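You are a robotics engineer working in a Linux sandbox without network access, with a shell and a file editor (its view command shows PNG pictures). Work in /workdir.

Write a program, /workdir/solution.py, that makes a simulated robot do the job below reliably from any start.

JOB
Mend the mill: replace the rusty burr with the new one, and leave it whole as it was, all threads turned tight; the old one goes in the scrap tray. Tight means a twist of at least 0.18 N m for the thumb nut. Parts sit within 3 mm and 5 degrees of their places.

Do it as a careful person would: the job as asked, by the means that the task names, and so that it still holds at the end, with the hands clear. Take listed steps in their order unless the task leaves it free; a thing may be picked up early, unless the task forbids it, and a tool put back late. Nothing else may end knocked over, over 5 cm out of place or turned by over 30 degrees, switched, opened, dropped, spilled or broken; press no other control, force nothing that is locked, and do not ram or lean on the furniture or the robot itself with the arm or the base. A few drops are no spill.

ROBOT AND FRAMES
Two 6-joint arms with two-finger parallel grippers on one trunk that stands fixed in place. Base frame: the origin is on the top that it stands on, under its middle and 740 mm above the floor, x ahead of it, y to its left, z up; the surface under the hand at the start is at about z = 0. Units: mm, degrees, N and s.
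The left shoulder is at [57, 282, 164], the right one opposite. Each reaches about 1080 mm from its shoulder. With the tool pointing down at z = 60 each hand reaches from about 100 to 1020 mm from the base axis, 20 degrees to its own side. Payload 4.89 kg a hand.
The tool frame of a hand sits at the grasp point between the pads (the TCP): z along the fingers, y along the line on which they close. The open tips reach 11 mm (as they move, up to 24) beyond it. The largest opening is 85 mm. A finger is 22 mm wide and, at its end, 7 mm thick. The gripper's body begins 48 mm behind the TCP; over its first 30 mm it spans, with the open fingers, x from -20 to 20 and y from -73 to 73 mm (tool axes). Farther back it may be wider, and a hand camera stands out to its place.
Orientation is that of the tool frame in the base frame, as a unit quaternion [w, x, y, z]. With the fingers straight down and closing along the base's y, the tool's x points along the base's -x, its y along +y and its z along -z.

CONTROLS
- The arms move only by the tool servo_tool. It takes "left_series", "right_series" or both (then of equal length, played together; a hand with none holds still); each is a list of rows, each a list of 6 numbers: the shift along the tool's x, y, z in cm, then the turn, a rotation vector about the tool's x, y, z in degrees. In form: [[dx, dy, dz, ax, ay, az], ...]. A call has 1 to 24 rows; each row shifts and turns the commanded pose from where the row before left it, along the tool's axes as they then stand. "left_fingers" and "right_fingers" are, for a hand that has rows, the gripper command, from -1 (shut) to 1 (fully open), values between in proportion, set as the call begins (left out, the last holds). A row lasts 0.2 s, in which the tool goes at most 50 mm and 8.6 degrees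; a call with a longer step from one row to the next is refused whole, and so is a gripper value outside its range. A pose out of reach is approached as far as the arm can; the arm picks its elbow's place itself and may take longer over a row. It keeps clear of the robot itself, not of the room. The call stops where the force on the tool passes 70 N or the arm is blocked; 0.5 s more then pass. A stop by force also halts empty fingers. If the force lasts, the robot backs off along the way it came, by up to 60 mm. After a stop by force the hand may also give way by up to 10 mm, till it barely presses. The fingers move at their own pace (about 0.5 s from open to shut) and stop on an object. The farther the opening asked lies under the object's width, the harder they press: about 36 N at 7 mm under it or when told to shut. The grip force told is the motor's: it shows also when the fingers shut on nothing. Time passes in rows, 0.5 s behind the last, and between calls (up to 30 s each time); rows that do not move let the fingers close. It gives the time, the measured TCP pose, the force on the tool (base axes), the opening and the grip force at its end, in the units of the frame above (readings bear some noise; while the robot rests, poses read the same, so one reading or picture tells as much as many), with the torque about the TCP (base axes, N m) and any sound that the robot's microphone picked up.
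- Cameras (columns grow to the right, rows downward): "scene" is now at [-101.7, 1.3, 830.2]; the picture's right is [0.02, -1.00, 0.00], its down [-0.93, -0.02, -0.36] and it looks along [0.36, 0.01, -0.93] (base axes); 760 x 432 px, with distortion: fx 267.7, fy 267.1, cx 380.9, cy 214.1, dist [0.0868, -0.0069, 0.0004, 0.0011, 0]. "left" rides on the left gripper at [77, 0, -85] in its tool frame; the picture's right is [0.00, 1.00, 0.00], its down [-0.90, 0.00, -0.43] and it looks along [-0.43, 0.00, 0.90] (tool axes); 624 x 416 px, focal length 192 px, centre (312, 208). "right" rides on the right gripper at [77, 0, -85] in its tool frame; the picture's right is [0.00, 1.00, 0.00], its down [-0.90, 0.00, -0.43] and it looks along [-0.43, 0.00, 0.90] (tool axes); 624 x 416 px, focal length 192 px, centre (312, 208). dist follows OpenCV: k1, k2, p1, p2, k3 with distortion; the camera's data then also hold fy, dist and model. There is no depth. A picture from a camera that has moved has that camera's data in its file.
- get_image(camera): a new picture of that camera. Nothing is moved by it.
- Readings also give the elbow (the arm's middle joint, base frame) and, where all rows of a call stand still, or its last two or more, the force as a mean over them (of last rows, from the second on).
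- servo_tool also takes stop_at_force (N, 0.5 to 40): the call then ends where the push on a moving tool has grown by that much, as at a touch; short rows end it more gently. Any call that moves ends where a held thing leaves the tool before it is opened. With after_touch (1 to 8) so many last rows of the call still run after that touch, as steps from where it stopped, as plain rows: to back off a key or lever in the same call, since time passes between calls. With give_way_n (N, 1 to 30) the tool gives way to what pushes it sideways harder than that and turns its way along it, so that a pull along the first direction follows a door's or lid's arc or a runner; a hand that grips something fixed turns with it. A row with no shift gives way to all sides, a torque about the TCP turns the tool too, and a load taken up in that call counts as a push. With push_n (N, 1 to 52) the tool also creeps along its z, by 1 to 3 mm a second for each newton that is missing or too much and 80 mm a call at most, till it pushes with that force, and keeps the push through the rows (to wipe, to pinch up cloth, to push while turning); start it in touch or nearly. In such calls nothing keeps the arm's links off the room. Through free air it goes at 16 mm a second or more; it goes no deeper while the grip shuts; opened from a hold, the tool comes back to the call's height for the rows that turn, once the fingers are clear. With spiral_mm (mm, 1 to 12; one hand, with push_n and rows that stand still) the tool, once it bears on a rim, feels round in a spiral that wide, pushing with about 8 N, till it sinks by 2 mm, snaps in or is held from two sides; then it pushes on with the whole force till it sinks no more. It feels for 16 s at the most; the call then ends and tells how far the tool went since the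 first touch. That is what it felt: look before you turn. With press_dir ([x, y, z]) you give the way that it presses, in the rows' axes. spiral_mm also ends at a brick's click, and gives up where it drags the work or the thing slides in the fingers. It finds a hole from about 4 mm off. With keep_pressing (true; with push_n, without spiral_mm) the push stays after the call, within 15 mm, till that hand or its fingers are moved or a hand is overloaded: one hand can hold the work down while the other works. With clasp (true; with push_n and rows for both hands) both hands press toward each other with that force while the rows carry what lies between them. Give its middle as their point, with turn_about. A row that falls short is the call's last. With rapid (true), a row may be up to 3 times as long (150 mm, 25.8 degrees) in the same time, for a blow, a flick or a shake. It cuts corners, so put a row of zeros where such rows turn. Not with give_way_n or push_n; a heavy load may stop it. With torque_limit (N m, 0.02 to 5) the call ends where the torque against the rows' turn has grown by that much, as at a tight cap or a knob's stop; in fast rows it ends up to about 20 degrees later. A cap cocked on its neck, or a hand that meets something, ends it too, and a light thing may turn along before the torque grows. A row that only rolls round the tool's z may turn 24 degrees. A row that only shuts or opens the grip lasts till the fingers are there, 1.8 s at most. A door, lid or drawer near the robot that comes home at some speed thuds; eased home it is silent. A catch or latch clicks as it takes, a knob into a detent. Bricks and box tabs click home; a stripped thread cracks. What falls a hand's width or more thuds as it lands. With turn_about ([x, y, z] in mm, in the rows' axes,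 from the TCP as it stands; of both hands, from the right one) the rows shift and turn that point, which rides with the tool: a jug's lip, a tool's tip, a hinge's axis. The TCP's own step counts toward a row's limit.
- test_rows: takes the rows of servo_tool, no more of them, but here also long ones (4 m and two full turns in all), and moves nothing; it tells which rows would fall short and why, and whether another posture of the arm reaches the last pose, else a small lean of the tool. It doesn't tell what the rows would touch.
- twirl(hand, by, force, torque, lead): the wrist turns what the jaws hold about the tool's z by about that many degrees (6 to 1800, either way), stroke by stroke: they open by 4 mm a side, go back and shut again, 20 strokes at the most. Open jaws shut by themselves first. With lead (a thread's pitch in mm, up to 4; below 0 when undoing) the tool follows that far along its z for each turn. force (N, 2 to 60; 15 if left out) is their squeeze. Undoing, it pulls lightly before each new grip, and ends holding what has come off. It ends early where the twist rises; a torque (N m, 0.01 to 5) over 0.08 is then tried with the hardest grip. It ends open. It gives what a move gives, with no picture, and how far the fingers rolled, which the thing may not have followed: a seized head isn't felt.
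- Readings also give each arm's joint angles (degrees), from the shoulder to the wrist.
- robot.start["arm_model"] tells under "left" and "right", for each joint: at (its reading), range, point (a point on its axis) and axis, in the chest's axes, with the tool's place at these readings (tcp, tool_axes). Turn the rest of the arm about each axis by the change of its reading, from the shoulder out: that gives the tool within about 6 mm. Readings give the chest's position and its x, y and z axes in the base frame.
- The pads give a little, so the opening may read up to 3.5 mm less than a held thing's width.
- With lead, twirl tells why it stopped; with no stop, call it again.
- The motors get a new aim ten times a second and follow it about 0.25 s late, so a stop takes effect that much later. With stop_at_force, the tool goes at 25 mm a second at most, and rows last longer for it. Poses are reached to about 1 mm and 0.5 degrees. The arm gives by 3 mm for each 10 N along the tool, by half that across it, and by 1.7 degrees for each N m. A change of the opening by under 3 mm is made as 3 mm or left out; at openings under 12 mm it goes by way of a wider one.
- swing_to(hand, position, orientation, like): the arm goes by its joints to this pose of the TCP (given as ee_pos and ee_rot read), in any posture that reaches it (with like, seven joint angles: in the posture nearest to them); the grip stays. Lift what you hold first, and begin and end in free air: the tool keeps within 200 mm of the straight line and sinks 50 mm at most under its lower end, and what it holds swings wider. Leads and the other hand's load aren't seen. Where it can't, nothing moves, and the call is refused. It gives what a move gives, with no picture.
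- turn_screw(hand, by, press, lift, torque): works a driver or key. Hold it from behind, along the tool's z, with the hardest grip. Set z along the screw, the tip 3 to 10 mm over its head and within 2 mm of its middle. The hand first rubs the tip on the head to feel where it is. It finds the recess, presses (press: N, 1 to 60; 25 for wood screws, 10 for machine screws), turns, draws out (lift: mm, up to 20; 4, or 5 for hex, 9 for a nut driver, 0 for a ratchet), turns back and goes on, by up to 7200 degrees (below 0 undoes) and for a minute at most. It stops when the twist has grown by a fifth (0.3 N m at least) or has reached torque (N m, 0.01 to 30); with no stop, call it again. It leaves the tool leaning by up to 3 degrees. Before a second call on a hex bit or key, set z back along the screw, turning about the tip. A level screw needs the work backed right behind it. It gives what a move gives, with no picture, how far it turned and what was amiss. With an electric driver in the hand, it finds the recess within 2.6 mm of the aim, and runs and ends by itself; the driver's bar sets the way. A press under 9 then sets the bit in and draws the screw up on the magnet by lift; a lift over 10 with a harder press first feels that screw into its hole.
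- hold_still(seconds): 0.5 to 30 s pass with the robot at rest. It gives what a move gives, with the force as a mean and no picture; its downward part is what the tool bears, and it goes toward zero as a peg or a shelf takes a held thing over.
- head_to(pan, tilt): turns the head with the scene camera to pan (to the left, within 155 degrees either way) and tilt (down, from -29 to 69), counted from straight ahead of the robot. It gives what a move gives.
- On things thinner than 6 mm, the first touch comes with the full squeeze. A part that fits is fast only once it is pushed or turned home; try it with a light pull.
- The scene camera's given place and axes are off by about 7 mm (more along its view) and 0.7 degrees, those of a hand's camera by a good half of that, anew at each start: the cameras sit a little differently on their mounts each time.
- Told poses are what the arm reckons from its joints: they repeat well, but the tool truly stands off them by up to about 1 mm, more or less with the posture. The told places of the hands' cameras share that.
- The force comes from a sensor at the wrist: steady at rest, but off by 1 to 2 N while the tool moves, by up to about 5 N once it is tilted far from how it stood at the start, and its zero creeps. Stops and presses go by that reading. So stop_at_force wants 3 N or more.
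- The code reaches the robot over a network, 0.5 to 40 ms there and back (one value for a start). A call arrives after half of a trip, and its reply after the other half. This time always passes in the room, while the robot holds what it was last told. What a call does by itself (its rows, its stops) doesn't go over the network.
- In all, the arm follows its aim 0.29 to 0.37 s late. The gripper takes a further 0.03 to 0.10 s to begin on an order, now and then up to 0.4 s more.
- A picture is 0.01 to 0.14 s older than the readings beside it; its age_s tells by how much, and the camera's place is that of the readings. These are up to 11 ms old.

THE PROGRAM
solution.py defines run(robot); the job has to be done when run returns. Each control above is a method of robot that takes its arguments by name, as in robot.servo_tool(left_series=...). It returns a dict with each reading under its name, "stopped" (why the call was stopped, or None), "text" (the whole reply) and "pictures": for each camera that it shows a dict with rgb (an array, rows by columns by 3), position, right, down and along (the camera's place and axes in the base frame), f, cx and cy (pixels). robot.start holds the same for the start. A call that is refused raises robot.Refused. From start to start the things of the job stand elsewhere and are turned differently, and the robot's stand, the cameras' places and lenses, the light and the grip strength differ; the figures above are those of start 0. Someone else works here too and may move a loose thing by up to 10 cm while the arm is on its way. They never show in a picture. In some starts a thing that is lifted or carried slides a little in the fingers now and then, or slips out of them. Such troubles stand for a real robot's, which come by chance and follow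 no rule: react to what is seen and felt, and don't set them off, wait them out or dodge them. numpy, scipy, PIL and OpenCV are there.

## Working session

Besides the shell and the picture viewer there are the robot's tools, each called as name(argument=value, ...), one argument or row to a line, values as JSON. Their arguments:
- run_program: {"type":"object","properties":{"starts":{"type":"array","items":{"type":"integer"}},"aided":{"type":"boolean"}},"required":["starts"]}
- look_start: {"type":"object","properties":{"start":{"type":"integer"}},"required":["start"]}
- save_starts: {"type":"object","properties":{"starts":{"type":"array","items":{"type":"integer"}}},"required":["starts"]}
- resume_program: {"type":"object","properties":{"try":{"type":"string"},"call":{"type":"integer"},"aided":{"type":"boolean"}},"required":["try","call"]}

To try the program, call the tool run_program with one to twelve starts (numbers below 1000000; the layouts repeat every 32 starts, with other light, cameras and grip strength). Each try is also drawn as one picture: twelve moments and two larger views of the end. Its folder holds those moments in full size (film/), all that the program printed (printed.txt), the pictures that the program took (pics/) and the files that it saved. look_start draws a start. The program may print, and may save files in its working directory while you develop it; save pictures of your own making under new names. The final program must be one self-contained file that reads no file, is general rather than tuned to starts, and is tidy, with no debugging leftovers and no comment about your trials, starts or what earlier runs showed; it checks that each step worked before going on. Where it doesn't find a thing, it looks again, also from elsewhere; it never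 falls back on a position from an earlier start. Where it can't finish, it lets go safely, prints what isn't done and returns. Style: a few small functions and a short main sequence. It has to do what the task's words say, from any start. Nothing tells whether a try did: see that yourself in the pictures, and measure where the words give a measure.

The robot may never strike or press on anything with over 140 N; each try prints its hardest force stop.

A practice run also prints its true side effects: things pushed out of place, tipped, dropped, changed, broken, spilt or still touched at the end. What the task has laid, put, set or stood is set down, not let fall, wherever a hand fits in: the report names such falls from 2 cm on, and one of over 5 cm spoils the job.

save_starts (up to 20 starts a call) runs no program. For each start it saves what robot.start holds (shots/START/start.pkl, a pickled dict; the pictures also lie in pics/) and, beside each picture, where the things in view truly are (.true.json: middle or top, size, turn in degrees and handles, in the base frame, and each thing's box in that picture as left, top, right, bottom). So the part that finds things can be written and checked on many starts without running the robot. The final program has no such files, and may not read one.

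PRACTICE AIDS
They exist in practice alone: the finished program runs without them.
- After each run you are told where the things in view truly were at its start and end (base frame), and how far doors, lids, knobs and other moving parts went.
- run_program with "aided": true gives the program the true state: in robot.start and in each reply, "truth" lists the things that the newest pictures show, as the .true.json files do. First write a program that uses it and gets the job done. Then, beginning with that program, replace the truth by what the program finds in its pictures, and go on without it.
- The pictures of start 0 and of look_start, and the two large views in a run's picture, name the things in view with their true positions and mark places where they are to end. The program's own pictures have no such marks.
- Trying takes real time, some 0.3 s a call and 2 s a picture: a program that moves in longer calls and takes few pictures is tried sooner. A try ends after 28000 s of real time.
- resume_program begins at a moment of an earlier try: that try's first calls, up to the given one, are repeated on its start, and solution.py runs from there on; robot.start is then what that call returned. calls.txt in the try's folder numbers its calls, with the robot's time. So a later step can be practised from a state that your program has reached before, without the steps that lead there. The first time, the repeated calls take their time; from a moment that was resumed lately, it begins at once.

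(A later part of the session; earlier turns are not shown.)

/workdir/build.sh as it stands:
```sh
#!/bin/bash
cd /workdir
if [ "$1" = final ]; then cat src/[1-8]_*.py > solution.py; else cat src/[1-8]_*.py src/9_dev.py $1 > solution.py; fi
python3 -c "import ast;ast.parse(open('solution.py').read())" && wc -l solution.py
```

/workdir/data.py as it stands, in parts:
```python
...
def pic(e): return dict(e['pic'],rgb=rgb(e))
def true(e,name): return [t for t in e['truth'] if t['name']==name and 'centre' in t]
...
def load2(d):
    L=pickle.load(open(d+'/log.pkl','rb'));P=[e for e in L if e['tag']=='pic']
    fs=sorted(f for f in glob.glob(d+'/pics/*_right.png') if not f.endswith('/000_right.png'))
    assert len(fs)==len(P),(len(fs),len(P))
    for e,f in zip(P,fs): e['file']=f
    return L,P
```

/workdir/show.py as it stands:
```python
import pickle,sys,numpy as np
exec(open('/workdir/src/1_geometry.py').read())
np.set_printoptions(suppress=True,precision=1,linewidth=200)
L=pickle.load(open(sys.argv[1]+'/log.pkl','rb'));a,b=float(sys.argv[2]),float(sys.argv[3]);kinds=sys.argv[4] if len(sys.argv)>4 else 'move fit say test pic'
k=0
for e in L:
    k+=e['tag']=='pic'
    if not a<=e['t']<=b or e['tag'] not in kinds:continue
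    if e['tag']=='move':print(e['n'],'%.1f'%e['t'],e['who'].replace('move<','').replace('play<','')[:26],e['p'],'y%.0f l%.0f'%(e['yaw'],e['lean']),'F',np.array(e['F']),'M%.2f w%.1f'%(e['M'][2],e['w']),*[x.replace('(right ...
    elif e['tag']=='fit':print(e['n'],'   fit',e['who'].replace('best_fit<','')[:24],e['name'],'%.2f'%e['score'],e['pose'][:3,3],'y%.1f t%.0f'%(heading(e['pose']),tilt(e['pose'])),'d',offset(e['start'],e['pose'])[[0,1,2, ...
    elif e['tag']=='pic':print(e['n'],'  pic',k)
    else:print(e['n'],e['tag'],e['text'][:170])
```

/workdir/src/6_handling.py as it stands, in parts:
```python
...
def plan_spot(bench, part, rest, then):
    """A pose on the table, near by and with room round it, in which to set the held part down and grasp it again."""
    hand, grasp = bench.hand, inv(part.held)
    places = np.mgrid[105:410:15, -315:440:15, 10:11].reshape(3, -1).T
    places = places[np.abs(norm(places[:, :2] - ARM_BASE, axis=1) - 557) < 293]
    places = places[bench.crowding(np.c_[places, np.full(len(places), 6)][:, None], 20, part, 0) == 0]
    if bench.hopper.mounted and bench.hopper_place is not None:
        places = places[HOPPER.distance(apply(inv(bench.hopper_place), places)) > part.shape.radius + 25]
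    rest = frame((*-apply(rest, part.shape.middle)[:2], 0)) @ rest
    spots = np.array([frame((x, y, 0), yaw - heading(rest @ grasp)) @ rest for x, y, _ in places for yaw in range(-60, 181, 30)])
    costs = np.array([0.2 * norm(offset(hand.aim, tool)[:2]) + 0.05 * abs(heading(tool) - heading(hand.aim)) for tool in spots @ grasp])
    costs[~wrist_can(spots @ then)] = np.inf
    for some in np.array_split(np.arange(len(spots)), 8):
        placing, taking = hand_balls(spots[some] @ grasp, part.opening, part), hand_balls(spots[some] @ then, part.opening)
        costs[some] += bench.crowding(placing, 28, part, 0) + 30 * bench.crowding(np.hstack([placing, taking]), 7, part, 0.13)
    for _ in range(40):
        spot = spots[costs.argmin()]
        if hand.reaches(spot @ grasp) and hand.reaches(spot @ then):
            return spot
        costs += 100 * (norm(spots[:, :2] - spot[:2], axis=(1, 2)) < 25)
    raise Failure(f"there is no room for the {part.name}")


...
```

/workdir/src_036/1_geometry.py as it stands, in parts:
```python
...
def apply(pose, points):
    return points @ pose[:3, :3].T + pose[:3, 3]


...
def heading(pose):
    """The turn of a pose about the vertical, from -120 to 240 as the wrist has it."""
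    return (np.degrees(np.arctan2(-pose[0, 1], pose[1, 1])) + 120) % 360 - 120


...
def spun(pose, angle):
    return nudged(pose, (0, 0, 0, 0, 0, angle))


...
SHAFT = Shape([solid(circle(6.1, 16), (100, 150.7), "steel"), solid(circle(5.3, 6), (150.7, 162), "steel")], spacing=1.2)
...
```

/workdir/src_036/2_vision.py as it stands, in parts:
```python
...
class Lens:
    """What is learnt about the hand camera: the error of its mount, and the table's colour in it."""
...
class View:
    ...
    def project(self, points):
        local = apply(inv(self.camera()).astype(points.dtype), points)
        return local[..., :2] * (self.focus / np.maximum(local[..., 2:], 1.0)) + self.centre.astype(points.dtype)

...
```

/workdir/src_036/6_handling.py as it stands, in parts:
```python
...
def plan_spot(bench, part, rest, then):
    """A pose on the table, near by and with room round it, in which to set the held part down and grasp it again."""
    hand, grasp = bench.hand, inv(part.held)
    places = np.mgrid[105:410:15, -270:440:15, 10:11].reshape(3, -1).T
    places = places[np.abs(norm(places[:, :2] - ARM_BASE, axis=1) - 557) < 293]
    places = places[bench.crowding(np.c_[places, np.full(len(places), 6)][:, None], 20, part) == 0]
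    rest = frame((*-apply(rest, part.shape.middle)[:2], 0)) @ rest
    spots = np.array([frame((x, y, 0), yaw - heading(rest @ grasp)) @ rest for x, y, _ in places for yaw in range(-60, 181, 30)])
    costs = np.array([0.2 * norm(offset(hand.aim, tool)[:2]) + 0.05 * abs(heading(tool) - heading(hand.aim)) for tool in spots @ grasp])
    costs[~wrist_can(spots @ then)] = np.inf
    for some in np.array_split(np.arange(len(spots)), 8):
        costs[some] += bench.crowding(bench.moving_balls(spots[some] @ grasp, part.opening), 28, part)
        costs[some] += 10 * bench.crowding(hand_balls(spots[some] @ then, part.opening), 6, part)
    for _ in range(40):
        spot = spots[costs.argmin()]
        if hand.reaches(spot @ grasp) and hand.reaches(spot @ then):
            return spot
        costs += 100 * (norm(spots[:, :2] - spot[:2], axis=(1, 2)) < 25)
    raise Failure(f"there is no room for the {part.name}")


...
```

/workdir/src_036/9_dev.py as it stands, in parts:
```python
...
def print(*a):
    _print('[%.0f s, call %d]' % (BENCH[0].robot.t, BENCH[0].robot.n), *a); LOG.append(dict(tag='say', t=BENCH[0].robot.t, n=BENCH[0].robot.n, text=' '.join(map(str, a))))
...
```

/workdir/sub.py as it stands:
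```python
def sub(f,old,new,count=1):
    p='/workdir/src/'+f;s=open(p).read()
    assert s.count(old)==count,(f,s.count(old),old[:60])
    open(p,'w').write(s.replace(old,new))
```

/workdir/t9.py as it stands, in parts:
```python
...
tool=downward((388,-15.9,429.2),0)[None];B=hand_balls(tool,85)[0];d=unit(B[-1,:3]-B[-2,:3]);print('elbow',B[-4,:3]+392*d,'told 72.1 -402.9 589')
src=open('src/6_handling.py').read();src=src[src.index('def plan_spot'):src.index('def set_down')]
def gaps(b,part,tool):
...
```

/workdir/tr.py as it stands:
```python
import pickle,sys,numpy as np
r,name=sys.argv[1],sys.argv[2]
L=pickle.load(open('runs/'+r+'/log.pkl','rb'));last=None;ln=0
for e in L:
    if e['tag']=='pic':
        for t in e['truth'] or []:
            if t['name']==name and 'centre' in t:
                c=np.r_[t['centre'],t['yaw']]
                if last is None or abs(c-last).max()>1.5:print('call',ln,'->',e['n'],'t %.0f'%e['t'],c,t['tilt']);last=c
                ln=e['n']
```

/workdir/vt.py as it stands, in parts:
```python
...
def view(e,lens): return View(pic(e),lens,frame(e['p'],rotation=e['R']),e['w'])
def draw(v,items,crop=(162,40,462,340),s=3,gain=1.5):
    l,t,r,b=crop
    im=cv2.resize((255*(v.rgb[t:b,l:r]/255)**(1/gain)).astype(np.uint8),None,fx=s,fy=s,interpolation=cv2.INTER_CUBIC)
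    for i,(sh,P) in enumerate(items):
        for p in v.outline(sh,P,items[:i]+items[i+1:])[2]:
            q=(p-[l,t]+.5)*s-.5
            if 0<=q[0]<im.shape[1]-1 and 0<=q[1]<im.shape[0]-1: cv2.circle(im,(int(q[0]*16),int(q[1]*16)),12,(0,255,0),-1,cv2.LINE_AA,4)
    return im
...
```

```bash
cd /workdir && python3 - <<'E'
from sub import sub
sub('6_handling.py','np.mgrid[105:410:15, -315:440:15, 10:11]','np.mgrid[105:410:15, -270:440:15, 10:11]')
E
(OMP_NUM_THREADS=1 python3 sim.py 038_start149 038_start117 & OMP_NUM_THREADS=1 python3 sim.py 038_start85 038_start181; wait) | sed "s/'//g; s/thumb //"; (OMP_NUM_THREADS=1 python3 sim.py 0 > sim0.txt 2>&1 & OMP_NUM_THREADS=1 python3 sim.py 1 > sim1.txt 2>&1; wait) &
sleep 480; cat sim0.txt sim1.txt | wc -l
```

```text
21 038_start85 r(105,-75) c(266,423,y120)18 t(105,-150,y180)26 t(270,-255,y60)38 h(105,-75,y30)14 {z: [210, 201, 215, 221], leaf: (21, with nut, 33), other: (40, with thumb nut, 30)} 23s
21 038_start149 r(105,-75) c(266,423,y120)16 t(270,-255,y60)38 t(255,-30,y0)13 h(105,-75,y30)15 {z: [210, 198, 215, 221], leaf: (21, with nut, 33), other: (40, with thumb nut, 30)} 24s
21 038_start181 r(105,-75) c(266,423,y120)16 t(105,-150,y180)26 t(270,-255,y60)38 h(105,-75,y30)15 {z: [210, 201, 215, 221], leaf: (21, with nut, 33), other: (40, with thumb nut, 30)} 23s
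21 038_start117 r(105,-75) c(281,423,y120)16 t(105,-150,y180)26 t(255,-30,y0)12 h(105,-75,y30)15 {z: [210, 198, 215, 221], leaf: (12, to crank, 43)} 24s
29
```

```bash
cd /workdir && while pgrep -f sim.py >/dev/null; do sleep 5; done; cat sim0.txt sim1.txt | sort -n | cut -d' ' -f1,4- | sed -E "s/'//g; s/, other: \(([-0-9]*),.*/ O\1/; s/thumb //; s/\{z: .[0-9, ]*.,//; s/t\([-0-9,y]*\)/t/g; s/leaf: \(([-0-9]*),[^)]*\)/L\1/; s/\} [0-9]*s//" | paste - -
```

```text
0 c(105,-112,y90)28 t25 t28 h(390,-165,y90)27  L14 O71	1 c(120,-112,y90)35 t26 t25 h(270,45,y60)28  L28 O62
2 c(390,-112,y90)32 t31 t28 h(135,-75,y90)33  L15 O28	3 c(134,-81,y90)29 t25 t28 h(330,-30,y180)34  L28 O66
4 c(330,-82,y90)30 t36 t28 h(120,-105,y90)28  L24	5 c(296,198,y120)28 t28 t31 h(105,-120,y120)26  L19
6 c(86,-87,y120)18 t34 t78 h(315,-75,y120)26  L15 O31	7 c(285,158,y90)27 t27 t26 h(135,-135,y30)29  L28 O61
8 c(158,135,y0)20 t29 t24 h(165,15,y180)29  L28	9 c(345,-187,y90)28 t26 t20 h(105,-105,y60)30  L13 O63
10 c(322,375,y180)30 t32 t25 h(105,-105,y90)27  L11 O55	11 c(327,-191,y150)106 t15 t31 h(270,-120,y90)27  L28 O82
12 c(184,198,y60)26 t26 t15 h(120,-45,y120)27  L19 O64	13 c(105,-112,y90)27 t24 t12 h(315,-90,y90)27  L28 O80
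14 c(143,135,y0)16 t24 t25 h(150,-60,y90)25  L28 O39	15 c(158,120,y0)27 t27 t26 h(375,-75,y90)29  L28 O78
16 c(154,-12,y60)28 t33 t30 h(315,90,y60)29  L28 O62	17 c(322,240,y180)31 t24 t30 h(120,-105,y90)27  L24 O70
18 c(315,113,y90)21 t25 t23 h(105,-105,y150)25  L28 O75	19 c(263,60,y0)22 t27 t28 h(330,-105,y30)27  L14 O86
20 c(251,-42,y120)27 t12 t29 h(105,-90,y30)18  L26	21 c(266,423,y120)18 t26 t38 h(105,-75,y30)14  L21 O40
22 c(105,-97,y90)22 t31 t12 h(300,-75,y90)28  L28 O77	23 c(292,240,y180)25 t27 t16 h(120,-90,y90)27  L16 O76
24 c(105,-112,y90)18 t35 t21 h(315,0,y60)28  L28 O35	25 c(296,258,y120)27 t28 t12 h(135,-60,y120)29  L26 O73
26 c(300,-82,y90)24 t28 t11 h(105,-75,y90)27  L28 O72	27 c(262,90,y180)19 t24 t28 h(105,-135,y120)29  L28 O70
28 c(296,138,y120)37 t35 t15 h(270,-15,y120)27  L24 O66	29 c(139,-12,y60)17 t24 t13 h(330,-60,y90)29  L16
30 c(135,-97,y90)27 t55 t12 h(315,-60,y90)30  L28	31 c(101,-72,y120)30 t29 t28 h(345,45,y60)28  L26
```

```bash
cd /workdir && ./build.sh
```

```text
1496 solution.py
```

run_program(
  starts=[117,149,85,66,38,73,42,76,83,84,61,64],
  aided=true,
)

```text
start 117: the program ran to its end; ended at 838 s after 425 calls; force stops 0; side effects: none; picture: runs/039_start117/film.png
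truly, at the start (base frame, mm): mill body middle [140.0, 88.0, 58.0], turned -77.0 degrees; new burr middle [197.0, -124.0, 31.0], turned -109.0 degrees; cone shaft middle [140.0, 88.0, 113.0], turned -77.0 degrees; red hopper middle [140.0, 88.0, 121.0], turned -77.0 degrees; mill crank middle [148.0, 50.0, 164.0], turned -77.0 degrees; thumb nut middle [125.0, 152.0, 114.0], turned -77.0 degrees; thumb nut middle [155.0, 24.0, 114.0], turned -77.0 degrees; rusty burr middle [140.0, 88.0, 89.0], turned -77.0 degrees; scrap tray top [216.0, 309.0, 4.0], turned -90.0 degrees; leaflet middle [387.0, -12.0, 133.0], turned -91.0 degrees; scrap tray middle [216.0, 309.0, 14.0], turned -90.0 degrees
truly, at the end (base frame, mm): mill body middle [139.0, 88.0, 58.0], turned -77.0 degrees; new burr middle [139.0, 87.0, 89.0], turned 13.0 degrees; cone shaft middle [139.0, 88.0, 113.0], turned -76.0 degrees; red hopper middle [139.0, 88.0, 121.0], turned -77.0 degrees; mill crank middle [149.0, 50.0, 164.0], turned -76.0 degrees; thumb nut middle [124.0, 152.0, 114.0], turned -140.0 degrees; thumb nut middle [154.0, 23.0, 114.0], turned -81.0 degrees; rusty burr middle [208.0, 311.0, 15.0], turned 0.0 degrees; scrap tray top [214.0, 309.0, 4.0], turned -90.0 degrees; leaflet middle [387.0, -12.0, 133.0], turned -91.0 degrees; maple block middle [197.0, -123.0, 10.0], turned -109.0 degrees; scrap tray middle [214.0, 309.0, 14.0], turned -90.0 degrees
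[835 s, call 424] The mill is mended.

start 149: the program ran to its end; ended at 833 s after 413 calls; force stops 0; side effects: none; picture: runs/039_start149/film.png
truly, at the start (base frame, mm): mill body middle [140.0, 88.0, 58.0], turned -77.0 degrees; new burr middle [197.0, -124.0, 31.0], turned -109.0 degrees; cone shaft middle [140.0, 88.0, 113.0], turned -77.0 degrees; red hopper middle [140.0, 88.0, 121.0], turned -77.0 degrees; mill crank middle [148.0, 50.0, 164.0], turned -77.0 degrees; thumb nut middle [125.0, 152.0, 114.0], turned -77.0 degrees; thumb nut middle [155.0, 24.0, 114.0], turned -77.0 degrees; rusty burr middle [140.0, 88.0, 89.0], turned -77.0 degrees; scrap tray top [216.0, 309.0, 4.0], turned -90.0 degrees; leaflet middle [387.0, -12.0, 133.0], turned -91.0 degrees
truly, at the end (base frame, mm): mill body middle [139.0, 88.0, 58.0], turned -77.0 degrees; new burr middle [139.0, 88.0, 89.0], turned 13.0 degrees; cone shaft middle [139.0, 88.0, 113.0], turned -137.0 degrees; red hopper middle [139.0, 88.0, 121.0], turned -77.0 degrees; mill crank middle [148.0, 50.0, 164.0], turned -77.0 degrees; thumb nut middle [124.0, 152.0, 114.0], turned -82.0 degrees; thumb nut middle [154.0, 24.0, 114.0], turned -76.0 degrees; rusty burr middle [207.0, 311.0, 15.0], turned 0.0 degrees; scrap tray top [215.0, 309.0, 4.0], turned -90.0 degrees; leaflet middle [387.0, -12.0, 133.0], turned -91.0 degrees; maple block middle [197.0, -123.0, 10.0], turned -109.0 degrees; scrap tray middle [215.0, 309.0, 14.0], turned -90.0 degrees
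[830 s, call 412] The mill is mended.

start 85: the program ran to its end; ended at 898 s after 459 calls; force stops 0; side effects: none; picture: runs/039_start85/film.png
truly, at the start (base frame, mm): mill body middle [140.0, 88.0, 58.0], turned -77.0 degrees; new burr middle [197.0, -124.0, 31.0], turned -109.0 degrees; cone shaft middle [140.0, 88.0, 113.0], turned -77.0 degrees; red hopper middle [140.0, 88.0, 121.0], turned -77.0 degrees; mill crank middle [148.0, 50.0, 164.0], turned -77.0 degrees; thumb nut middle [125.0, 152.0, 114.0], turned -77.0 degrees; thumb nut middle [155.0, 24.0, 114.0], turned -77.0 degrees; rusty burr middle [140.0, 88.0, 89.0], turned -77.0 degrees; scrap tray top [216.0, 309.0, 4.0], turned -90.0 degrees; leaflet middle [387.0, -12.0, 133.0], turned -91.0 degrees; scrap tray middle [216.0, 309.0, 14.0], turned -90.0 degrees
truly, at the end (base frame, mm): mill body middle [139.0, 88.0, 58.0], turned -77.0 degrees; new burr middle [139.0, 88.0, 89.0], turned 13.0 degrees; cone shaft middle [139.0, 88.0, 113.0], turned -78.0 degrees; red hopper middle [139.0, 88.0, 121.0], turned -78.0 degrees; mill crank middle [147.0, 50.0, 163.0], turned -78.0 degrees; thumb nut middle [124.0, 152.0, 114.0], turned -115.0 degrees; thumb nut middle [153.0, 24.0, 114.0], turned 11.0 degrees; rusty burr middle [206.0, 310.0, 15.0], turned 0.0 degrees; scrap tray top [215.0, 309.0, 4.0], turned -90.0 degrees; leaflet middle [387.0, -12.0, 133.0], turned -91.0 degrees; maple block middle [197.0, -123.0, 10.0], turned -109.0 degrees; scrap tray middle [215.0, 309.0, 14.0], turned -90.0 degrees
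[741 s, call 378] Trying again: the crank slipped out of the fingers.
[894 s, call 458] The mill is mended.

start 66: the program ran to its end; ended at 729 s after 388 calls; force stops 0; side effects: none; picture: runs/039_start66/film.png
truly, at the start (base frame, mm): mill body middle [237.0, 72.0, 58.0], turned -81.0 degrees; new burr middle [257.0, -125.0, 31.0], turned -105.0 degrees; cone shaft middle [237.0, 72.0, 113.0], turned -81.0 degrees; red hopper middle [237.0, 72.0, 121.0], turned -81.0 degrees; mill crank middle [243.0, 33.0, 164.0], turned -81.0 degrees; thumb nut middle [227.0, 137.0, 114.0], turned -81.0 degrees; thumb nut middle [247.0, 7.0, 114.0], turned -81.0 degrees; rusty burr middle [237.0, 72.0, 89.0], turned -81.0 degrees; scrap tray top [219.0, 310.0, 4.0], turned -87.0 degrees; leaflet middle [477.0, 166.0, 133.0], turned -103.0 degrees; maple block middle [257.0, -125.0, 10.0], turned -105.0 degrees; scrap tray middle [219.0, 310.0, 14.0], turned -87.0 degrees
truly, at the end (base frame, mm): mill body middle [236.0, 71.0, 58.0], turned -81.0 degrees; new burr middle [236.0, 71.0, 89.0], turned -171.0 degrees; cone shaft middle [236.0, 71.0, 113.0], turned -81.0 degrees; red hopper middle [236.0, 71.0, 121.0], turned -81.0 degrees; mill crank middle [242.0, 33.0, 163.0], turned -81.0 degrees; thumb nut middle [226.0, 137.0, 114.0], turned 2.0 degrees; thumb nut middle [246.0, 6.0, 114.0], turned -27.0 degrees; rusty burr middle [209.0, 310.0, 15.0], turned 2.0 degrees; scrap tray top [219.0, 310.0, 4.0], turned -87.0 degrees; leaflet middle [477.0, 166.0, 133.0], turned -103.0 degrees; maple block middle [257.0, -125.0, 10.0], turned -105.0 degrees; scrap tray middle [219.0, 310.0, 14.0], turned -87.0 degrees
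[725 s, call 387] The mill is mended.

start 38: the program ran to its end; ended at 763 s after 391 calls; force stops 0; side effects: none; picture: runs/039_start38/film.png
truly, at the start (base frame, mm): mill body middle [202.0, 131.0, 58.0], turned -90.0 degrees; new burr middle [193.0, -76.0, 31.0], turned -92.0 degrees; cone shaft middle [202.0, 131.0, 113.0], turned -90.0 degrees; red hopper middle [202.0, 131.0, 121.0], turned -90.0 degrees; mill crank middle [202.0, 92.0, 164.0], turned -90.0 degrees; thumb nut middle [202.0, 197.0, 114.0], turned -90.0 degrees; thumb nut middle [202.0, 65.0, 114.0], turned -90.0 degrees; rusty burr middle [202.0, 131.0, 89.0], turned -90.0 degrees; scrap tray top [257.0, 336.0, 4.0], turned 85.0 degrees; leaflet middle [444.0, 200.0, 133.0], turned -90.0 degrees; scrap tray middle [257.0, 336.0, 14.0], turned 85.0 degrees; maple block middle [193.0, -76.0, 10.0], turned -92.0 degrees
truly, at the end (base frame, mm): mill body middle [203.0, 131.0, 58.0], turned -89.0 degrees; new burr middle [202.0, 131.0, 89.0], turned 0.0 degrees; cone shaft middle [203.0, 130.0, 113.0], turned -87.0 degrees; red hopper middle [203.0, 130.0, 121.0], turned -90.0 degrees; mill crank middle [204.0, 91.0, 163.0], turned -87.0 degrees; thumb nut middle [202.0, 197.0, 114.0], turned -107.0 degrees; thumb nut middle [203.0, 65.0, 114.0], turned -39.0 degrees; rusty burr middle [265.0, 337.0, 15.0], turned 176.0 degrees; scrap tray top [256.0, 336.0, 4.0], turned 85.0 degrees; leaflet middle [444.0, 200.0, 133.0], turned -90.0 degrees; maple block middle [193.0, -76.0, 10.0], turned -92.0 degrees; scrap tray middle [256.0, 336.0, 14.0], turned 85.0 degrees
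[759 s, call 390] The mill is mended.

start 73: the program ran to its end; ended at 940 s after 464 calls; force stops 0; side effects: none; picture: runs/039_start73/film.png
truly, at the start (base frame, mm): mill body middle [182.0, 84.0, 58.0], turned -116.0 degrees; new burr middle [231.0, -142.0, 31.0], turned -100.0 degrees; cone shaft middle [182.0, 84.0, 113.0], turned -116.0 degrees; red hopper middle [182.0, 84.0, 121.0], turned -116.0 degrees; mill crank middle [165.0, 49.0, 164.0], turned -116.0 degrees; thumb nut middle [211.0, 144.0, 114.0], turned -116.0 degrees; thumb nut middle [153.0, 25.0, 114.0], turned -116.0 degrees; rusty burr middle [182.0, 84.0, 89.0], turned -116.0 degrees; scrap tray top [207.0, 295.0, 4.0], turned -112.0 degrees; leaflet middle [446.0, 75.0, 133.0], turned -96.0 degrees
truly, at the end (base frame, mm): mill body middle [181.0, 84.0, 58.0], turned -116.0 degrees; new burr middle [181.0, 84.0, 89.0], turned 154.0 degrees; cone shaft middle [181.0, 84.0, 113.0], turned -115.0 degrees; red hopper middle [181.0, 84.0, 121.0], turned -116.0 degrees; mill crank middle [164.0, 49.0, 164.0], turned -115.0 degrees; thumb nut middle [210.0, 144.0, 114.0], turned 93.0 degrees; thumb nut middle [152.0, 25.0, 114.0], turned -173.0 degrees; rusty burr middle [198.0, 299.0, 15.0], turned -21.0 degrees; scrap tray top [205.0, 295.0, 4.0], turned -112.0 degrees; leaflet middle [446.0, 75.0, 133.0], turned -96.0 degrees; scrap tray middle [205.0, 295.0, 14.0], turned -112.0 degrees; maple block middle [231.0, -142.0, 10.0], turned -100.0 degrees
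[304 s, call 142] Trying again: the hopper slipped out of the fingers.
[935 s, call 463] The mill is mended.

start 42: the program ran to its end; ended at 902 s after 536 calls; force stops 0; side effects: none; picture: runs/039_start42/film.png
truly, at the start (base frame, mm): mill body middle [184.0, 81.0, 58.0], turned -78.0 degrees; new burr middle [225.0, -129.0, 31.0], turned -115.0 degrees; cone shaft middle [184.0, 80.0, 113.0], turned -78.0 degrees; red hopper middle [184.0, 81.0, 121.0], turned -78.0 degrees; mill crank middle [192.0, 42.0, 164.0], turned -78.0 degrees; thumb nut middle [170.0, 145.0, 114.0], turned -78.0 degrees; thumb nut middle [198.0, 16.0, 114.0], turned -78.0 degrees; rusty burr middle [184.0, 81.0, 89.0], turned -78.0 degrees; scrap tray top [232.0, 285.0, 4.0], turned -83.0 degrees; bamboo tray middle [600.0, 410.0, 585.0], turned 0.0 degrees; grey drying tray middle [600.0, -230.0, 589.0], turned 0.0 degrees; leaflet middle [435.0, -21.0, 133.0], turned -98.0 degrees; lunch box lid middle [600.0, -315.0, 598.0], turned 0.0 degrees; scrap tray middle [232.0, 285.0, 14.0], turned -83.0 degrees
truly, at the end (base frame, mm): mill body middle [182.0, 80.0, 58.0], turned -78.0 degrees; new burr middle [182.0, 80.0, 89.0], turned 12.0 degrees; cone shaft middle [182.0, 80.0, 113.0], turned -129.0 degrees; red hopper middle [182.0, 80.0, 121.0], turned -78.0 degrees; mill crank middle [30.0, -73.0, 12.0], turned 40.0 degrees; thumb nut middle [169.0, 145.0, 114.0], turned -96.0 degrees; thumb nut middle [196.0, 16.0, 114.0], turned -76.0 degrees; rusty burr middle [222.0, 284.0, 15.0], turned 6.0 degrees; scrap tray top [232.0, 285.0, 4.0], turned -83.0 degrees; maple block middle [225.0, -129.0, 10.0], turned -115.0 degrees; bamboo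 tray middle [600.0, 410.0, 585.0], turned 0.0 degrees; leaflet middle [435.0, -21.0, 133.0], turned -98.0 degrees
[817 s, call 425] Trying again: the crank does not sit right.
[892 s, call 532] Stopped: there is no room for the crank. Not done: fitting the crank, leaving the tray in its place.

start 76: the program ran to its end; ended at 741 s after 390 calls; force stops 0; side effects: none; picture: runs/039_start76/film.png
truly, at the start (base frame, mm): mill body middle [268.0, 43.0, 58.0], turned -81.0 degrees; new burr middle [285.0, -165.0, 31.0], turned -93.0 degrees; cone shaft middle [268.0, 43.0, 113.0], turned -81.0 degrees; red hopper middle [268.0, 43.0, 121.0], turned -81.0 degrees; mill crank middle [274.0, 4.0, 164.0], turned -81.0 degrees; thumb nut middle [258.0, 108.0, 114.0], turned -81.0 degrees; thumb nut middle [278.0, -22.0, 114.0], turned -81.0 degrees; rusty burr middle [268.0, 43.0, 89.0], turned -81.0 degrees; scrap tray top [251.0, 299.0, 4.0], turned -108.0 degrees; short divider middle [540.0, -95.0, 607.0], turned 0.0 degrees; bamboo tray middle [600.0, 410.0, 585.0], turned 0.0 degrees; teal lunch box middle [600.0, 90.0, 609.0], turned -90.0 degrees; orange spoon middle [600.0, -196.0, 590.0], turned 0.0 degrees; long divider middle [600.0, -152.0, 607.0], turned 0.0 degrees; grey drying tray middle [600.0, -230.0, 589.0], turned 0.0 degrees; leaflet middle [503.0, 160.0, 133.0], turned -104.0 degrees
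truly, at the end (base frame, mm): mill body middle [268.0, 42.0, 58.0], turned -81.0 degrees; new burr middle [268.0, 42.0, 89.0], turned -172.0 degrees; cone shaft middle [268.0, 42.0, 113.0], turned -78.0 degrees; red hopper middle [267.0, 43.0, 121.0], turned -81.0 degrees; mill crank middle [275.0, 5.0, 164.0], turned -78.0 degrees; thumb nut middle [258.0, 108.0, 114.0], turned -124.0 degrees; thumb nut middle [278.0, -23.0, 114.0], turned 6.0 degrees; rusty burr middle [242.0, 302.0, 15.0], turned -18.0 degrees; scrap tray top [251.0, 299.0, 4.0], turned -108.0 degrees; leaflet middle [503.0, 160.0, 133.0], turned -104.0 degrees; maple block middle [285.0, -165.0, 10.0], turned -93.0 degrees; scrap tray middle [251.0, 299.0, 14.0], turned -108.0 degrees; teal lunch box middle [600.0, 90.0, 609.0], turned -90.0 degrees; bamboo tray middle [600.0, 410.0, 585.0], turned 0.0 degrees; short divider middle [540.0, -95.0, 607.0], turned 0.0 degrees
[737 s, call 389] The mill is mended.

start 83: the program ran to its end; ended at 977 s after 504 calls; force stops 0; side effects: none; picture: runs/039_start83/film.png
truly, at the start (base frame, mm): mill body middle [181.0, 202.0, 58.0], turned -106.0 degrees; new burr middle [190.0, -38.0, 31.0], turned -84.0 degrees; cone shaft middle [181.0, 202.0, 113.0], turned -106.0 degrees; red hopper middle [181.0, 202.0, 121.0], turned -106.0 degrees; mill crank middle [171.0, 165.0, 164.0], turned -106.0 degrees; thumb nut middle [199.0, 266.0, 114.0], turned -106.0 degrees; thumb nut middle [164.0, 139.0, 114.0], turned -106.0 degrees; rusty burr middle [181.0, 202.0, 89.0], turned -106.0 degrees; scrap tray top [239.0, 403.0, 4.0], turned -78.0 degrees; leaflet middle [424.0, 177.0, 133.0], turned -93.0 degrees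; scrap tray middle [239.0, 403.0, 14.0], turned -78.0 degrees
truly, at the end (base frame, mm): mill body middle [181.0, 202.0, 58.0], turned -106.0 degrees; new burr middle [181.0, 202.0, 89.0], turned -107.0 degrees; cone shaft middle [181.0, 202.0, 113.0], turned -104.0 degrees; red hopper middle [181.0, 203.0, 121.0], turned -106.0 degrees; mill crank middle [172.0, 165.0, 164.0], turned -104.0 degrees; thumb nut middle [199.0, 266.0, 114.0], turned -137.0 degrees; thumb nut middle [163.0, 139.0, 114.0], turned -56.0 degrees; rusty burr middle [234.0, 404.0, 15.0], turned 13.0 degrees; scrap tray top [239.0, 403.0, 4.0], turned -78.0 degrees; leaflet middle [424.0, 177.0, 133.0], turned -93.0 degrees; scrap tray middle [239.0, 403.0, 14.0], turned -78.0 degrees; maple block middle [190.0, -38.0, 10.0], turned -84.0 degrees
[920 s, call 471] Trying again: the crank hangs askew.
[973 s, call 503] The mill is mended.

start 84: the program ran to its end; ended at 770 s after 399 calls; force stops 0; side effects: none; picture: runs/039_start84/film.png
truly, at the start (base frame, mm): mill body middle [138.0, 86.0, 58.0], turned -82.0 degrees; new burr middle [199.0, -154.0, 31.0], turned -110.0 degrees; cone shaft middle [138.0, 85.0, 113.0], turned -82.0 degrees; red hopper middle [138.0, 86.0, 121.0], turned -82.0 degrees; mill crank middle [144.0, 47.0, 164.0], turned -82.0 degrees; thumb nut middle [129.0, 151.0, 114.0], turned -82.0 degrees; thumb nut middle [148.0, 20.0, 114.0], turned -82.0 degrees; rusty burr middle [138.0, 86.0, 89.0], turned -82.0 degrees; scrap tray top [207.0, 303.0, 4.0], turned -108.0 degrees; leaflet middle [420.0, 42.0, 133.0], turned -89.0 degrees
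truly, at the end (base frame, mm): mill body middle [138.0, 85.0, 58.0], turned -82.0 degrees; new burr middle [137.0, 85.0, 89.0], turned -172.0 degrees; cone shaft middle [138.0, 85.0, 113.0], turned -81.0 degrees; red hopper middle [138.0, 85.0, 121.0], turned -82.0 degrees; mill crank middle [144.0, 47.0, 164.0], turned -81.0 degrees; thumb nut middle [128.0, 151.0, 114.0], turned 137.0 degrees; thumb nut middle [147.0, 20.0, 114.0], turned -57.0 degrees; rusty burr middle [196.0, 305.0, 15.0], turned -17.0 degrees; scrap tray top [207.0, 304.0, 4.0], turned -108.0 degrees; leaflet middle [420.0, 42.0, 133.0], turned -89.0 degrees; scrap tray middle [207.0, 304.0, 14.0], turned -108.0 degrees; maple block middle [199.0, -155.0, 10.0], turned -110.0 degrees
[766 s, call 398] The mill is mended.

start 61: the program ran to its end; ended at 946 s after 490 calls; force stops 0; side effects: none; picture: runs/039_start61/film.png
truly, at the start (base frame, mm): mill body middle [241.0, 102.0, 58.0], turned -99.0 degrees; new burr middle [189.0, -120.0, 31.0], turned -88.0 degrees; cone shaft middle [241.0, 102.0, 113.0], turned -99.0 degrees; red hopper middle [241.0, 102.0, 121.0], turned -99.0 degrees; mill crank middle [235.0, 64.0, 164.0], turned -99.0 degrees; thumb nut middle [251.0, 168.0, 114.0], turned -99.0 degrees; thumb nut middle [231.0, 37.0, 114.0], turned -99.0 degrees; rusty burr middle [241.0, 102.0, 89.0], turned -99.0 degrees; scrap tray top [271.0, 318.0, 4.0], turned -81.0 degrees; leaflet middle [500.0, 166.0, 133.0], turned -92.0 degrees; scrap tray middle [271.0, 318.0, 14.0], turned -81.0 degrees
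truly, at the end (base frame, mm): mill body middle [240.0, 103.0, 58.0], turned -99.0 degrees; new burr middle [240.0, 102.0, 89.0], turned -9.0 degrees; cone shaft middle [240.0, 102.0, 113.0], turned -99.0 degrees; red hopper middle [240.0, 103.0, 121.0], turned -99.0 degrees; mill crank middle [234.0, 64.0, 163.0], turned -99.0 degrees; thumb nut middle [250.0, 168.0, 114.0], turned -146.0 degrees; thumb nut middle [230.0, 37.0, 114.0], turned -126.0 degrees; rusty burr middle [262.0, 318.0, 15.0], turned 8.0 degrees; scrap tray top [271.0, 318.0, 4.0], turned -81.0 degrees; leaflet middle [500.0, 166.0, 133.0], turned -92.0 degrees; scrap tray middle [271.0, 318.0, 14.0], turned -81.0 degrees; maple block middle [189.0, -120.0, 10.0], turned -88.0 degrees
[181 s, call 80] Trying again: the thumb nut slipped out of the fingers.
[942 s, call 489] The mill is mended.

start 64: the program ran to its end; ended at 738 s after 375 calls; force stops 0; side effects: none; picture: runs/039_start64/film.png
truly, at the start (base frame, mm): mill body middle [190.0, 32.0, 58.0], turned -86.0 degrees; new burr middle [260.0, -162.0, 31.0], turned -71.0 degrees; cone shaft middle [190.0, 31.0, 113.0], turned -86.0 degrees; red hopper middle [190.0, 32.0, 121.0], turned -86.0 degrees; mill crank middle [192.0, -7.0, 164.0], turned -86.0 degrees; thumb nut middle [185.0, 97.0, 114.0], turned -86.0 degrees; thumb nut middle [194.0, -34.0, 114.0], turned -86.0 degrees; rusty burr middle [190.0, 32.0, 89.0], turned -86.0 degrees; scrap tray top [214.0, 309.0, 4.0], turned -82.0 degrees; leaflet middle [431.0, 154.0, 133.0], turned -89.0 degrees; scrap tray middle [214.0, 309.0, 14.0], turned -82.0 degrees; maple block middle [260.0, -162.0, 10.0], turned -71.0 degrees
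truly, at the end (base frame, mm): mill body middle [188.0, 31.0, 58.0], turned -86.0 degrees; new burr middle [188.0, 31.0, 89.0], turned -85.0 degrees; cone shaft middle [188.0, 31.0, 113.0], turned -85.0 degrees; red hopper middle [188.0, 31.0, 121.0], turned -86.0 degrees; mill crank middle [191.0, -7.0, 164.0], turned -85.0 degrees; thumb nut middle [183.0, 97.0, 114.0], turned -61.0 degrees; thumb nut middle [193.0, -35.0, 114.0], turned 32.0 degrees; rusty burr middle [206.0, 311.0, 15.0], turned 8.0 degrees; scrap tray top [214.0, 309.0, 4.0], turned -82.0 degrees; leaflet middle [431.0, 154.0, 133.0], turned -89.0 degrees; maple block middle [260.0, -162.0, 10.0], turned -71.0 degrees; scrap tray middle [214.0, 309.0, 14.0], turned -82.0 degrees
[734 s, call 374] The mill is mended.
```

```bash
cd /workdir && for s in 42 149 83; do echo == $s; python3 tr.py 039_start$s "cone shaft" | tr '\n' ';'; echo; done; python3 tr.py 039_start42 "mill crank" | tail -n 14;  python3 show.py runs/039_start42 735 822 "move say fit" | grep -v "track<look_f\|track<look_ar" | cut -c1-150 | sed 's/stopped in row.*/STOP/'
```

```text
== 42
call 0 -> 6 t 9 [184.  80. 113. -78.] 1;call 194 -> 201 t 396 [183.  81. 113. -76.] 0;call 346 -> 354 t 692 [182.  80. 113. -80.] 0;call 356 -> 365 t 711 [ 182.   80.  113. -103.] 0;call 367 -> 375 t 730 [182.  80. 113. -78.] 0;call 377 -> 387 t 753 [182.  80. 113. -96.] 0;call 403 -> 422 t 811 [ 182.   80.  113. -129.] 0;
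== 149
call 0 -> 6 t 10 [140.  88. 113. -77.] 1;call 196 -> 203 t 417 [139.  88. 113. -73.] 0;call 345 -> 353 t 724 [139.  88. 113. -77.] 0;call 356 -> 365 t 746 [ 139.   88.  113. -100.] 0;call 367 -> 375 t 765 [ 139.   88.  113. -138.] 0;
== 83
call 0 -> 6 t 9 [ 181.  202.  113. -106.] 1;call 193 -> 200 t 393 [ 182.  202.  113. -101.] 0;call 482 -> 500 t 967 [ 181.  202.  113. -104.] 0;
call 0 -> 6 t 9 [192.  42. 164. -78.] 3
call 26 -> 36 t 89 [362. 361.  18.   0.] 0
call 391 -> 396 t 766 [191.  43. 188. -77.] 1
call 396 -> 403 t 782 [190.  41. 175. -76.] 20
call 403 -> 422 t 811 [ 31. -73.  12.  41.] 90
378 739.9 arrive [182.2  81.1 194.5] y60 l0 F [ 0.  -0.3  1.7] M-0.01 w24.3
379 741.5 align_shaft [181.9  81.1 176.6] y60 l0 F [-0.3 -0.5  1.7] M-0.01 w24.3
380 742.7 grip<align_shaft [181.8  81.1 176.6] y60 l0 F [-0.2 -0.5  1.9] M0.00 w9.9
381 744.1 align_shaft [181.9  81.1 176.6] y42 l0 F [ 0.  -0.2  1.6] M-0.01 w9.9
382 745.4 grip<align_shaft [181.9  81.1 176.6] y42 l0 F [-0.5 -0.1  1.5] M-0.01 w24.0
383 746.4 align_shaft [182.   80.5 195.4] y42 l0 F [ 0.  -0.5  1.3] M-0.02 w24.0
385 751.1 arrive [324.1 362.  195.8] y180 l0 F [-0.3 -0.5  1.4] M-0.01 w41.9
386 753.0 arrive [324.1 361.9  71.2] y180 l0 F [-0.2 -0.4  1.5] M-0.01 w41.9
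387    fit fit_near<track<approach crank 0.75 [323.5 361.9   0. ] y-0.2 t0 d [-0.2  0.3  0.  -0.1]
388 754.6 take [324.4 361.9  64.4] y180 l0 F [-0.5 -0.4  1.7] M0.00 w41.9
389 757.0 take [324.4 362.1  26.4] y180 l0 F [-0.4 -0.3  1.8] M0.00 w41.9
390 758.2 grip<take [324.4 362.1  26.4] y180 l0 F [-0.4  0.1  1.8] M0.01 w23.2
391    fit fit_near<track<take crank 0.48 [324.2 362.6   0. ] y-1.2 t0 d [ 0.7  0.5  0.  -1. ]
392 760.4 lift_off [324.2 361.5  40.5] y180 l0 F [-0.1 -0.6  0.4] M-0.02 w23.2
393 762.3 arrive [324.  361.6 206.4] y180 l0 F [-0.1 -0.1  0.3] M-0.02 w23.2
394 765.1 arrive [182.9  79.5 206.6] y103 l0 F [0.2 0.2 0.4] M-0.01 w23.2
395 766.1 arrive [182.7  79.7 196.5] y103 l0 F [-0.1 -0.2  0.1] M-0.01 w23.2
396    fit fit_near<track<hover mill 0.74 [181.7  80.9  -0. ] y-78.3 t0 d [-0.6 -0.  -0.  -0. ]
396    fit measure_hold<hover<inser crank 0.53 [183.1  80.2 170.5] y-78.4 t0 d [-0.1  0.1 10.4 -0.9]
397 768.3 insert [180.6  79.7 196.4] y104 l0 F [ 0.  -0.2  0.4] M0.01 w23.2
398 770.0 insert [182.   80.4 185.4] y104 l0 F [ 0.3 -0.7  2.7] M0.01 w23.2 STOP
399 771.0 insert<fit_crank [181.7  80.1 185.3] y104 l0 F [ 1.3 -1.1 13.3] M-0.01 w23.2
400 779.2 insert<fit_crank [179.3  75.9 186.3] y103 l0 F [1.4 0.2 0.8] M-0.01 w23.2 the right tool went since the first touch: [-2.2, -4.0, 1.3] stopp
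401 780.5 insert [179.1  75.8 196.9] y103 l0 F [-0.3 -0.1  0. ] M-0.01 w23.2
402 781.5 hover [180.7  79.9 196.3] y104 l0 F [-0.4  0.1  0.1] M0.00 w23.2
403    fit fit_near<track<hover mill 0.80 [181.5  80.7  -0. ] y-78.3 t0 d [-0.2 -0.2 -0.   0. ]
403    fit measure_hold<hover<inser crank 0.38 [181.2  80.6 159.7] y-78.1 t1 d [-0.  -0.1 -0.6  0. ]
404 783.8 insert [180.6  80.  197.1] y104 l0 F [-0.1 -0.4  0.1] M-0.01 w23.2
405 785.4 insert [180.8  80.3 188.3] y104 l0 F [-0.3 -0.2  0.1] M-0.01 w23.2 STOP
406 786.4 insert<fit_crank [181.5  78.9 184.5] y104 l1 F [ 2.4 -5.1  7.2] M-0.04 w23.2
407 787.5 fit_crank [181.6  79.  184.5] y103 l1 F [ 2.1 -4.9  6.8] M-0.02 w23.2
408 789.1 grip<release [181.7  78.9 184.4] y103 l1 F [-0.3 -0.1  1.4] M0.01 w41.6
409 790.7 release [179.5  79.9 227.1] y103 l1 F [ 0.1 -0.1  0.5] M-0.01 w41.6
410 792.0 arrive [180.   80.5 200.2] y102 l2 F [-0.2 -0.6  1.5] M-0.01 w41.6
411 793.4 grip<level_crank [180.2  81.1 203.1] y102 l2 F [-0.4  0.   7.9] M-0.02 w0.0
412 794.4 level_crank [180.9  80.6 203.4] y102 l2 F [-0.3 -0.4  3.3] M-0.01 w0.0 STOP
413 795.6 bear<level_crank [180.8  80.5 203.4] y102 l2 F [-0.3 -0.5  3.2] M-0.02 w0.0
414 797.0 bear<level_crank [180.2  80.9 203.3] y102 l2 F [-0.1 -0.5  3.8] M-0.02 w0.0
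415 798.5 bear<level_crank [180.3  81.  203.1] y102 l2 F [-0.2 -0.6  6.3] M0.00 w0.0
416 799.9 bear<level_crank [180.5  81.1 203. ] y102 l2 F [-0.1 -0.6  6.6] M-0.01 w0.0
417 801.3 bear<level_crank [180.4  81.2 203. ] y102 l2 F [-0.3 -0.7  6.4] M-0.01 w0.0
418 803.1 level_crank<fit_crank [181.   80.4 202.9] y102 l2 F [0.  0.  8.3] M-0.01 w0.0
419 807.8 level_crank<fit_crank [181.1  79.3 204.2] y102 l2 F [-0.2 -0.4  1.4] M-0.02 w0.0
420 808.8 level_crank [179.8  80.3 208.4] y102 l2 F [-0.7 -0.3  1.3] M-0.02 w0.0
421 811.4 arrive [180.4  81.5 210.1] y31 l0 F [-0.7 -0.7  1.2] M-0.02 w64.3
423 816.0 arrive [181.9  80.6 210.5] y172 l0 F [-0.4 -0.2  1.4] M-0.01 w64.3
424 817.0 arrive [181.9  80.6 210.5] y172 l0 F [-0.4 -0.2  1.2] M-0.01 w64.3
425    fit fit_crank<bring<run crank 0.10 [180.7  80.7 148.5] y-80.8 t3 d [-1.  -0.   1.2 -0. ]
425 say Trying again: the crank does not sit right.
426 820.7 grip<find_loose [181.9  80.6 210.5] y172 l0 F [-0.2 -0.3  1.3] M-0.01 w85.1
427 821.7 arrive [181.9  80.6 219.5] y172 l0 F [-0.1 -0.2  0.8] M-0.02 w85.1
```

```bash
cd /workdir && cat > sh1.py <<'E'
from vt import *
from PIL import Image
import os
cases=[]
for r in sorted(glob.glob('runs/03[1589]_start*')+glob.glob('runs/02[79]_start*')):
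    if not os.path.exists(r+'/log.pkl'):continue
    try:L,P=load2(r)
    except AssertionError:continue
    for e in L:
        if e['tag']=='fit' and e['name']=='shaft' and 'align' in e['who']:
            ps=[p for p in P if p['n']<=e['n']][-2:];t=true(ps[-1],'cone shaft') if ps[-1]['truth'] else []
            if t:cases.append(dict(run=r,n=e['n'],ps=ps,first=P[0],score=e['score'],pose=e['pose'],true=t[0]['yaw'],mill=true(ps[-1],'mill body')[0]['yaw']))
pickle.dump(cases,open('shaft_cases.pkl','wb'))
err=np.array([(heading(c['pose'])-c['true']+30)%60-30 for c in cases]);sc=np.array([c['score'] for c in cases])
print(len(cases),'err pct',np.percentile(abs(err),[50,75,90,95]).round(1),'score',np.percentile(sc,[5,25,50,75]).round(2))
for c,e in zip(cases,err):
    if abs(e)>3:print(c['run'][5:],c['n'],'err %.0f score %.2f'%(e,c['score']),'true-mill',c['true']-c['mill'])
first={}
for c in cases:first.setdefault(c['run'],c)
print('true turn at first look',sorted(int((c['true']-c['mill']+30)%60-30) for c in first.values()))
rows=[]
for c in [first['runs/039_start42'],first['runs/039_start149'],first['runs/039_start117']]:
    lens=Lens(pic(c['first']));lens.correction=c['ps'][-1]['corr'];row=[]
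    for p in c['ps']:
        v=view(p,lens);m=v.project(apply(c['pose'],np.array([[0,0,156.]])))[0].astype(int);crop=(m[0]-22,m[1]-22,m[0]+22,m[1]+22)
        row+=[draw(v,[],crop,6),draw(v,[(SHAFT,spun(c['pose'],c['true']-heading(c['pose'])))],crop,6)]
    rows.append(np.hstack(row))
Image.fromarray(np.vstack(rows)).save('pics/n1.png')
E
python3 sh1.py
```

```text
127 err pct [ 3.1  5.1 11.3 17.9] score [0.3  0.33 0.35 0.38]
027_start16 384 err -4 score 0.40 true-mill 0.0
027_start21 365 err 16 score 0.33 true-mill 1.0
027_start21 377 err 4 score 0.30 true-mill 0.0
027_start21 389 err -17 score 0.30 true-mill -2.0
027_start24 336 err -4 score 0.40 true-mill 0.0
027_start24 363 err 4 score 0.35 true-mill -1.0
027_start24 376 err -3 score 0.38 true-mill -2.0
027_start26 683 err -5 score 0.30 true-mill 0.0
027_start27 332 err 3 score 0.34 true-mill 0.0
027_start31 344 err -3 score 0.36 true-mill 0.0
027_start31 357 err -7 score 0.32 true-mill 2.0
027_start31 369 err -3 score 0.31 true-mill -1.0
029_start6 1172 err 5 score 0.36 true-mill 0.0
031_start33 343 err 4 score 0.36 true-mill 0.0
031_start34 331 err 5 score 0.39 true-mill -1.0
031_start34 344 err -4 score 0.37 true-mill -2.0
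031_start35 330 err 3 score 0.47 true-mill 2.0
031_start35 355 err 10 score 0.42 true-mill -1.0
031_start35 368 err -7 score 0.37 true-mill 1.0
031_start36 555 err 19 score 0.33 true-mill 0.0
031_start36 581 err 6 score 0.34 true-mill 1.0
031_start36 594 err -12 score 0.38 true-mill 2.0
031_start38 331 err -12 score 0.35 true-mill 0.0
031_start38 343 err -11 score 0.31 true-mill -2.0
031_start38 355 err 4 score 0.32 true-mill 0.0
031_start38 367 err 7 score 0.29 true-mill -2.0
031_start41 336 err 4 score 0.35 true-mill -1.0
031_start41 349 err 3 score 0.45 true-mill -2.0
035_start32 426 err -6 score 0.33 true-mill 0.0
035_start32 439 err 18 score 0.32 true-mill 2.0
035_start32 452 err 21 score 0.30 true-mill 3.0
035_start32 464 err 18 score 0.32 true-mill 2.0
035_start48 340 err 3 score 0.39 true-mill 2.0
035_start51 370 err -5 score 0.35 true-mill -1.0
035_start52 366 err -10 score 0.37 true-mill 0.0
035_start52 379 err -3 score 0.36 true-mill -1.0
035_start52 392 err 5 score 0.34 true-mill 2.0
035_start52 405 err -4 score 0.32 true-mill -1.0
035_start62 348 err 5 score 0.37 true-mill 0.0
035_start65 343 err 4 score 0.44 true-mill 0.0
035_start70 334 err 5 score 0.30 true-mill 0.0
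035_start75 428 err 4 score 0.33 true-mill 6.0
035_start75 466 err -3 score 0.39 true-mill -1.0
038_start117 363 err -5 score 0.30 true-mill 1.0
038_start117 376 err 11 score 0.33 true-mill 2.0
038_start117 388 err 16 score 0.28 true-mill 3.0
038_start181 401 err 4 score 0.34 true-mill 6.0
038_start85 578 err 8 score 0.39 true-mill 3.0
039_start117 352 err 6 score 0.36 true-mill 0.0
039_start117 363 err -6 score 0.36 true-mill 1.0
039_start117 373 err 5 score 0.30 true-mill 1.0
039_start117 383 err -3 score 0.36 true-mill -2.0
039_start149 356 err 24 score 0.37 true-mill 0.0
039_start149 367 err -10 score 0.38 true-mill -23.0
039_start38 345 err 5 score 0.34 true-mill 0.0
039_start42 356 err 26 score 0.37 true-mill -2.0
039_start42 377 err 18 score 0.37 true-mill 0.0
039_start61 443 err -4 score 0.34 true-mill 2.0
039_start66 352 err 3 score 0.43 true-mill -2.0
039_start73 409 err -3 score 0.33 true-mill -2.0
039_start73 419 err -6 score 0.43 true-mill 2.0
039_start76 344 err 19 score 0.35 true-mill 0.0
039_start83 370 err -4 score 0.35 true-mill 4.0
039_start84 343 err 5 score 0.33 true-mill 1.0
039_start84 354 err -3 score 0.39 true-mill -1.0
039_start85 348 err -8 score 0.29 true-mill 2.0
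039_start85 358 err -9 score 0.31 true-mill -2.0
true turn at first look [-2, -1, -1, -1, 0, 0, 0, 0, 0, 0, 0, 0, 0, 0, 0, 0, 0, 0, 0, 0, 0, 0, 0, 0, 0, 0, 0, 0, 0, 0, 0, 0, 0, 0, 0, 0, 0, 0, 0, 1, 1, 1, 1, 1, 1, 2, 2, 2, 2, 3, 4, 4, 6, 6]
```

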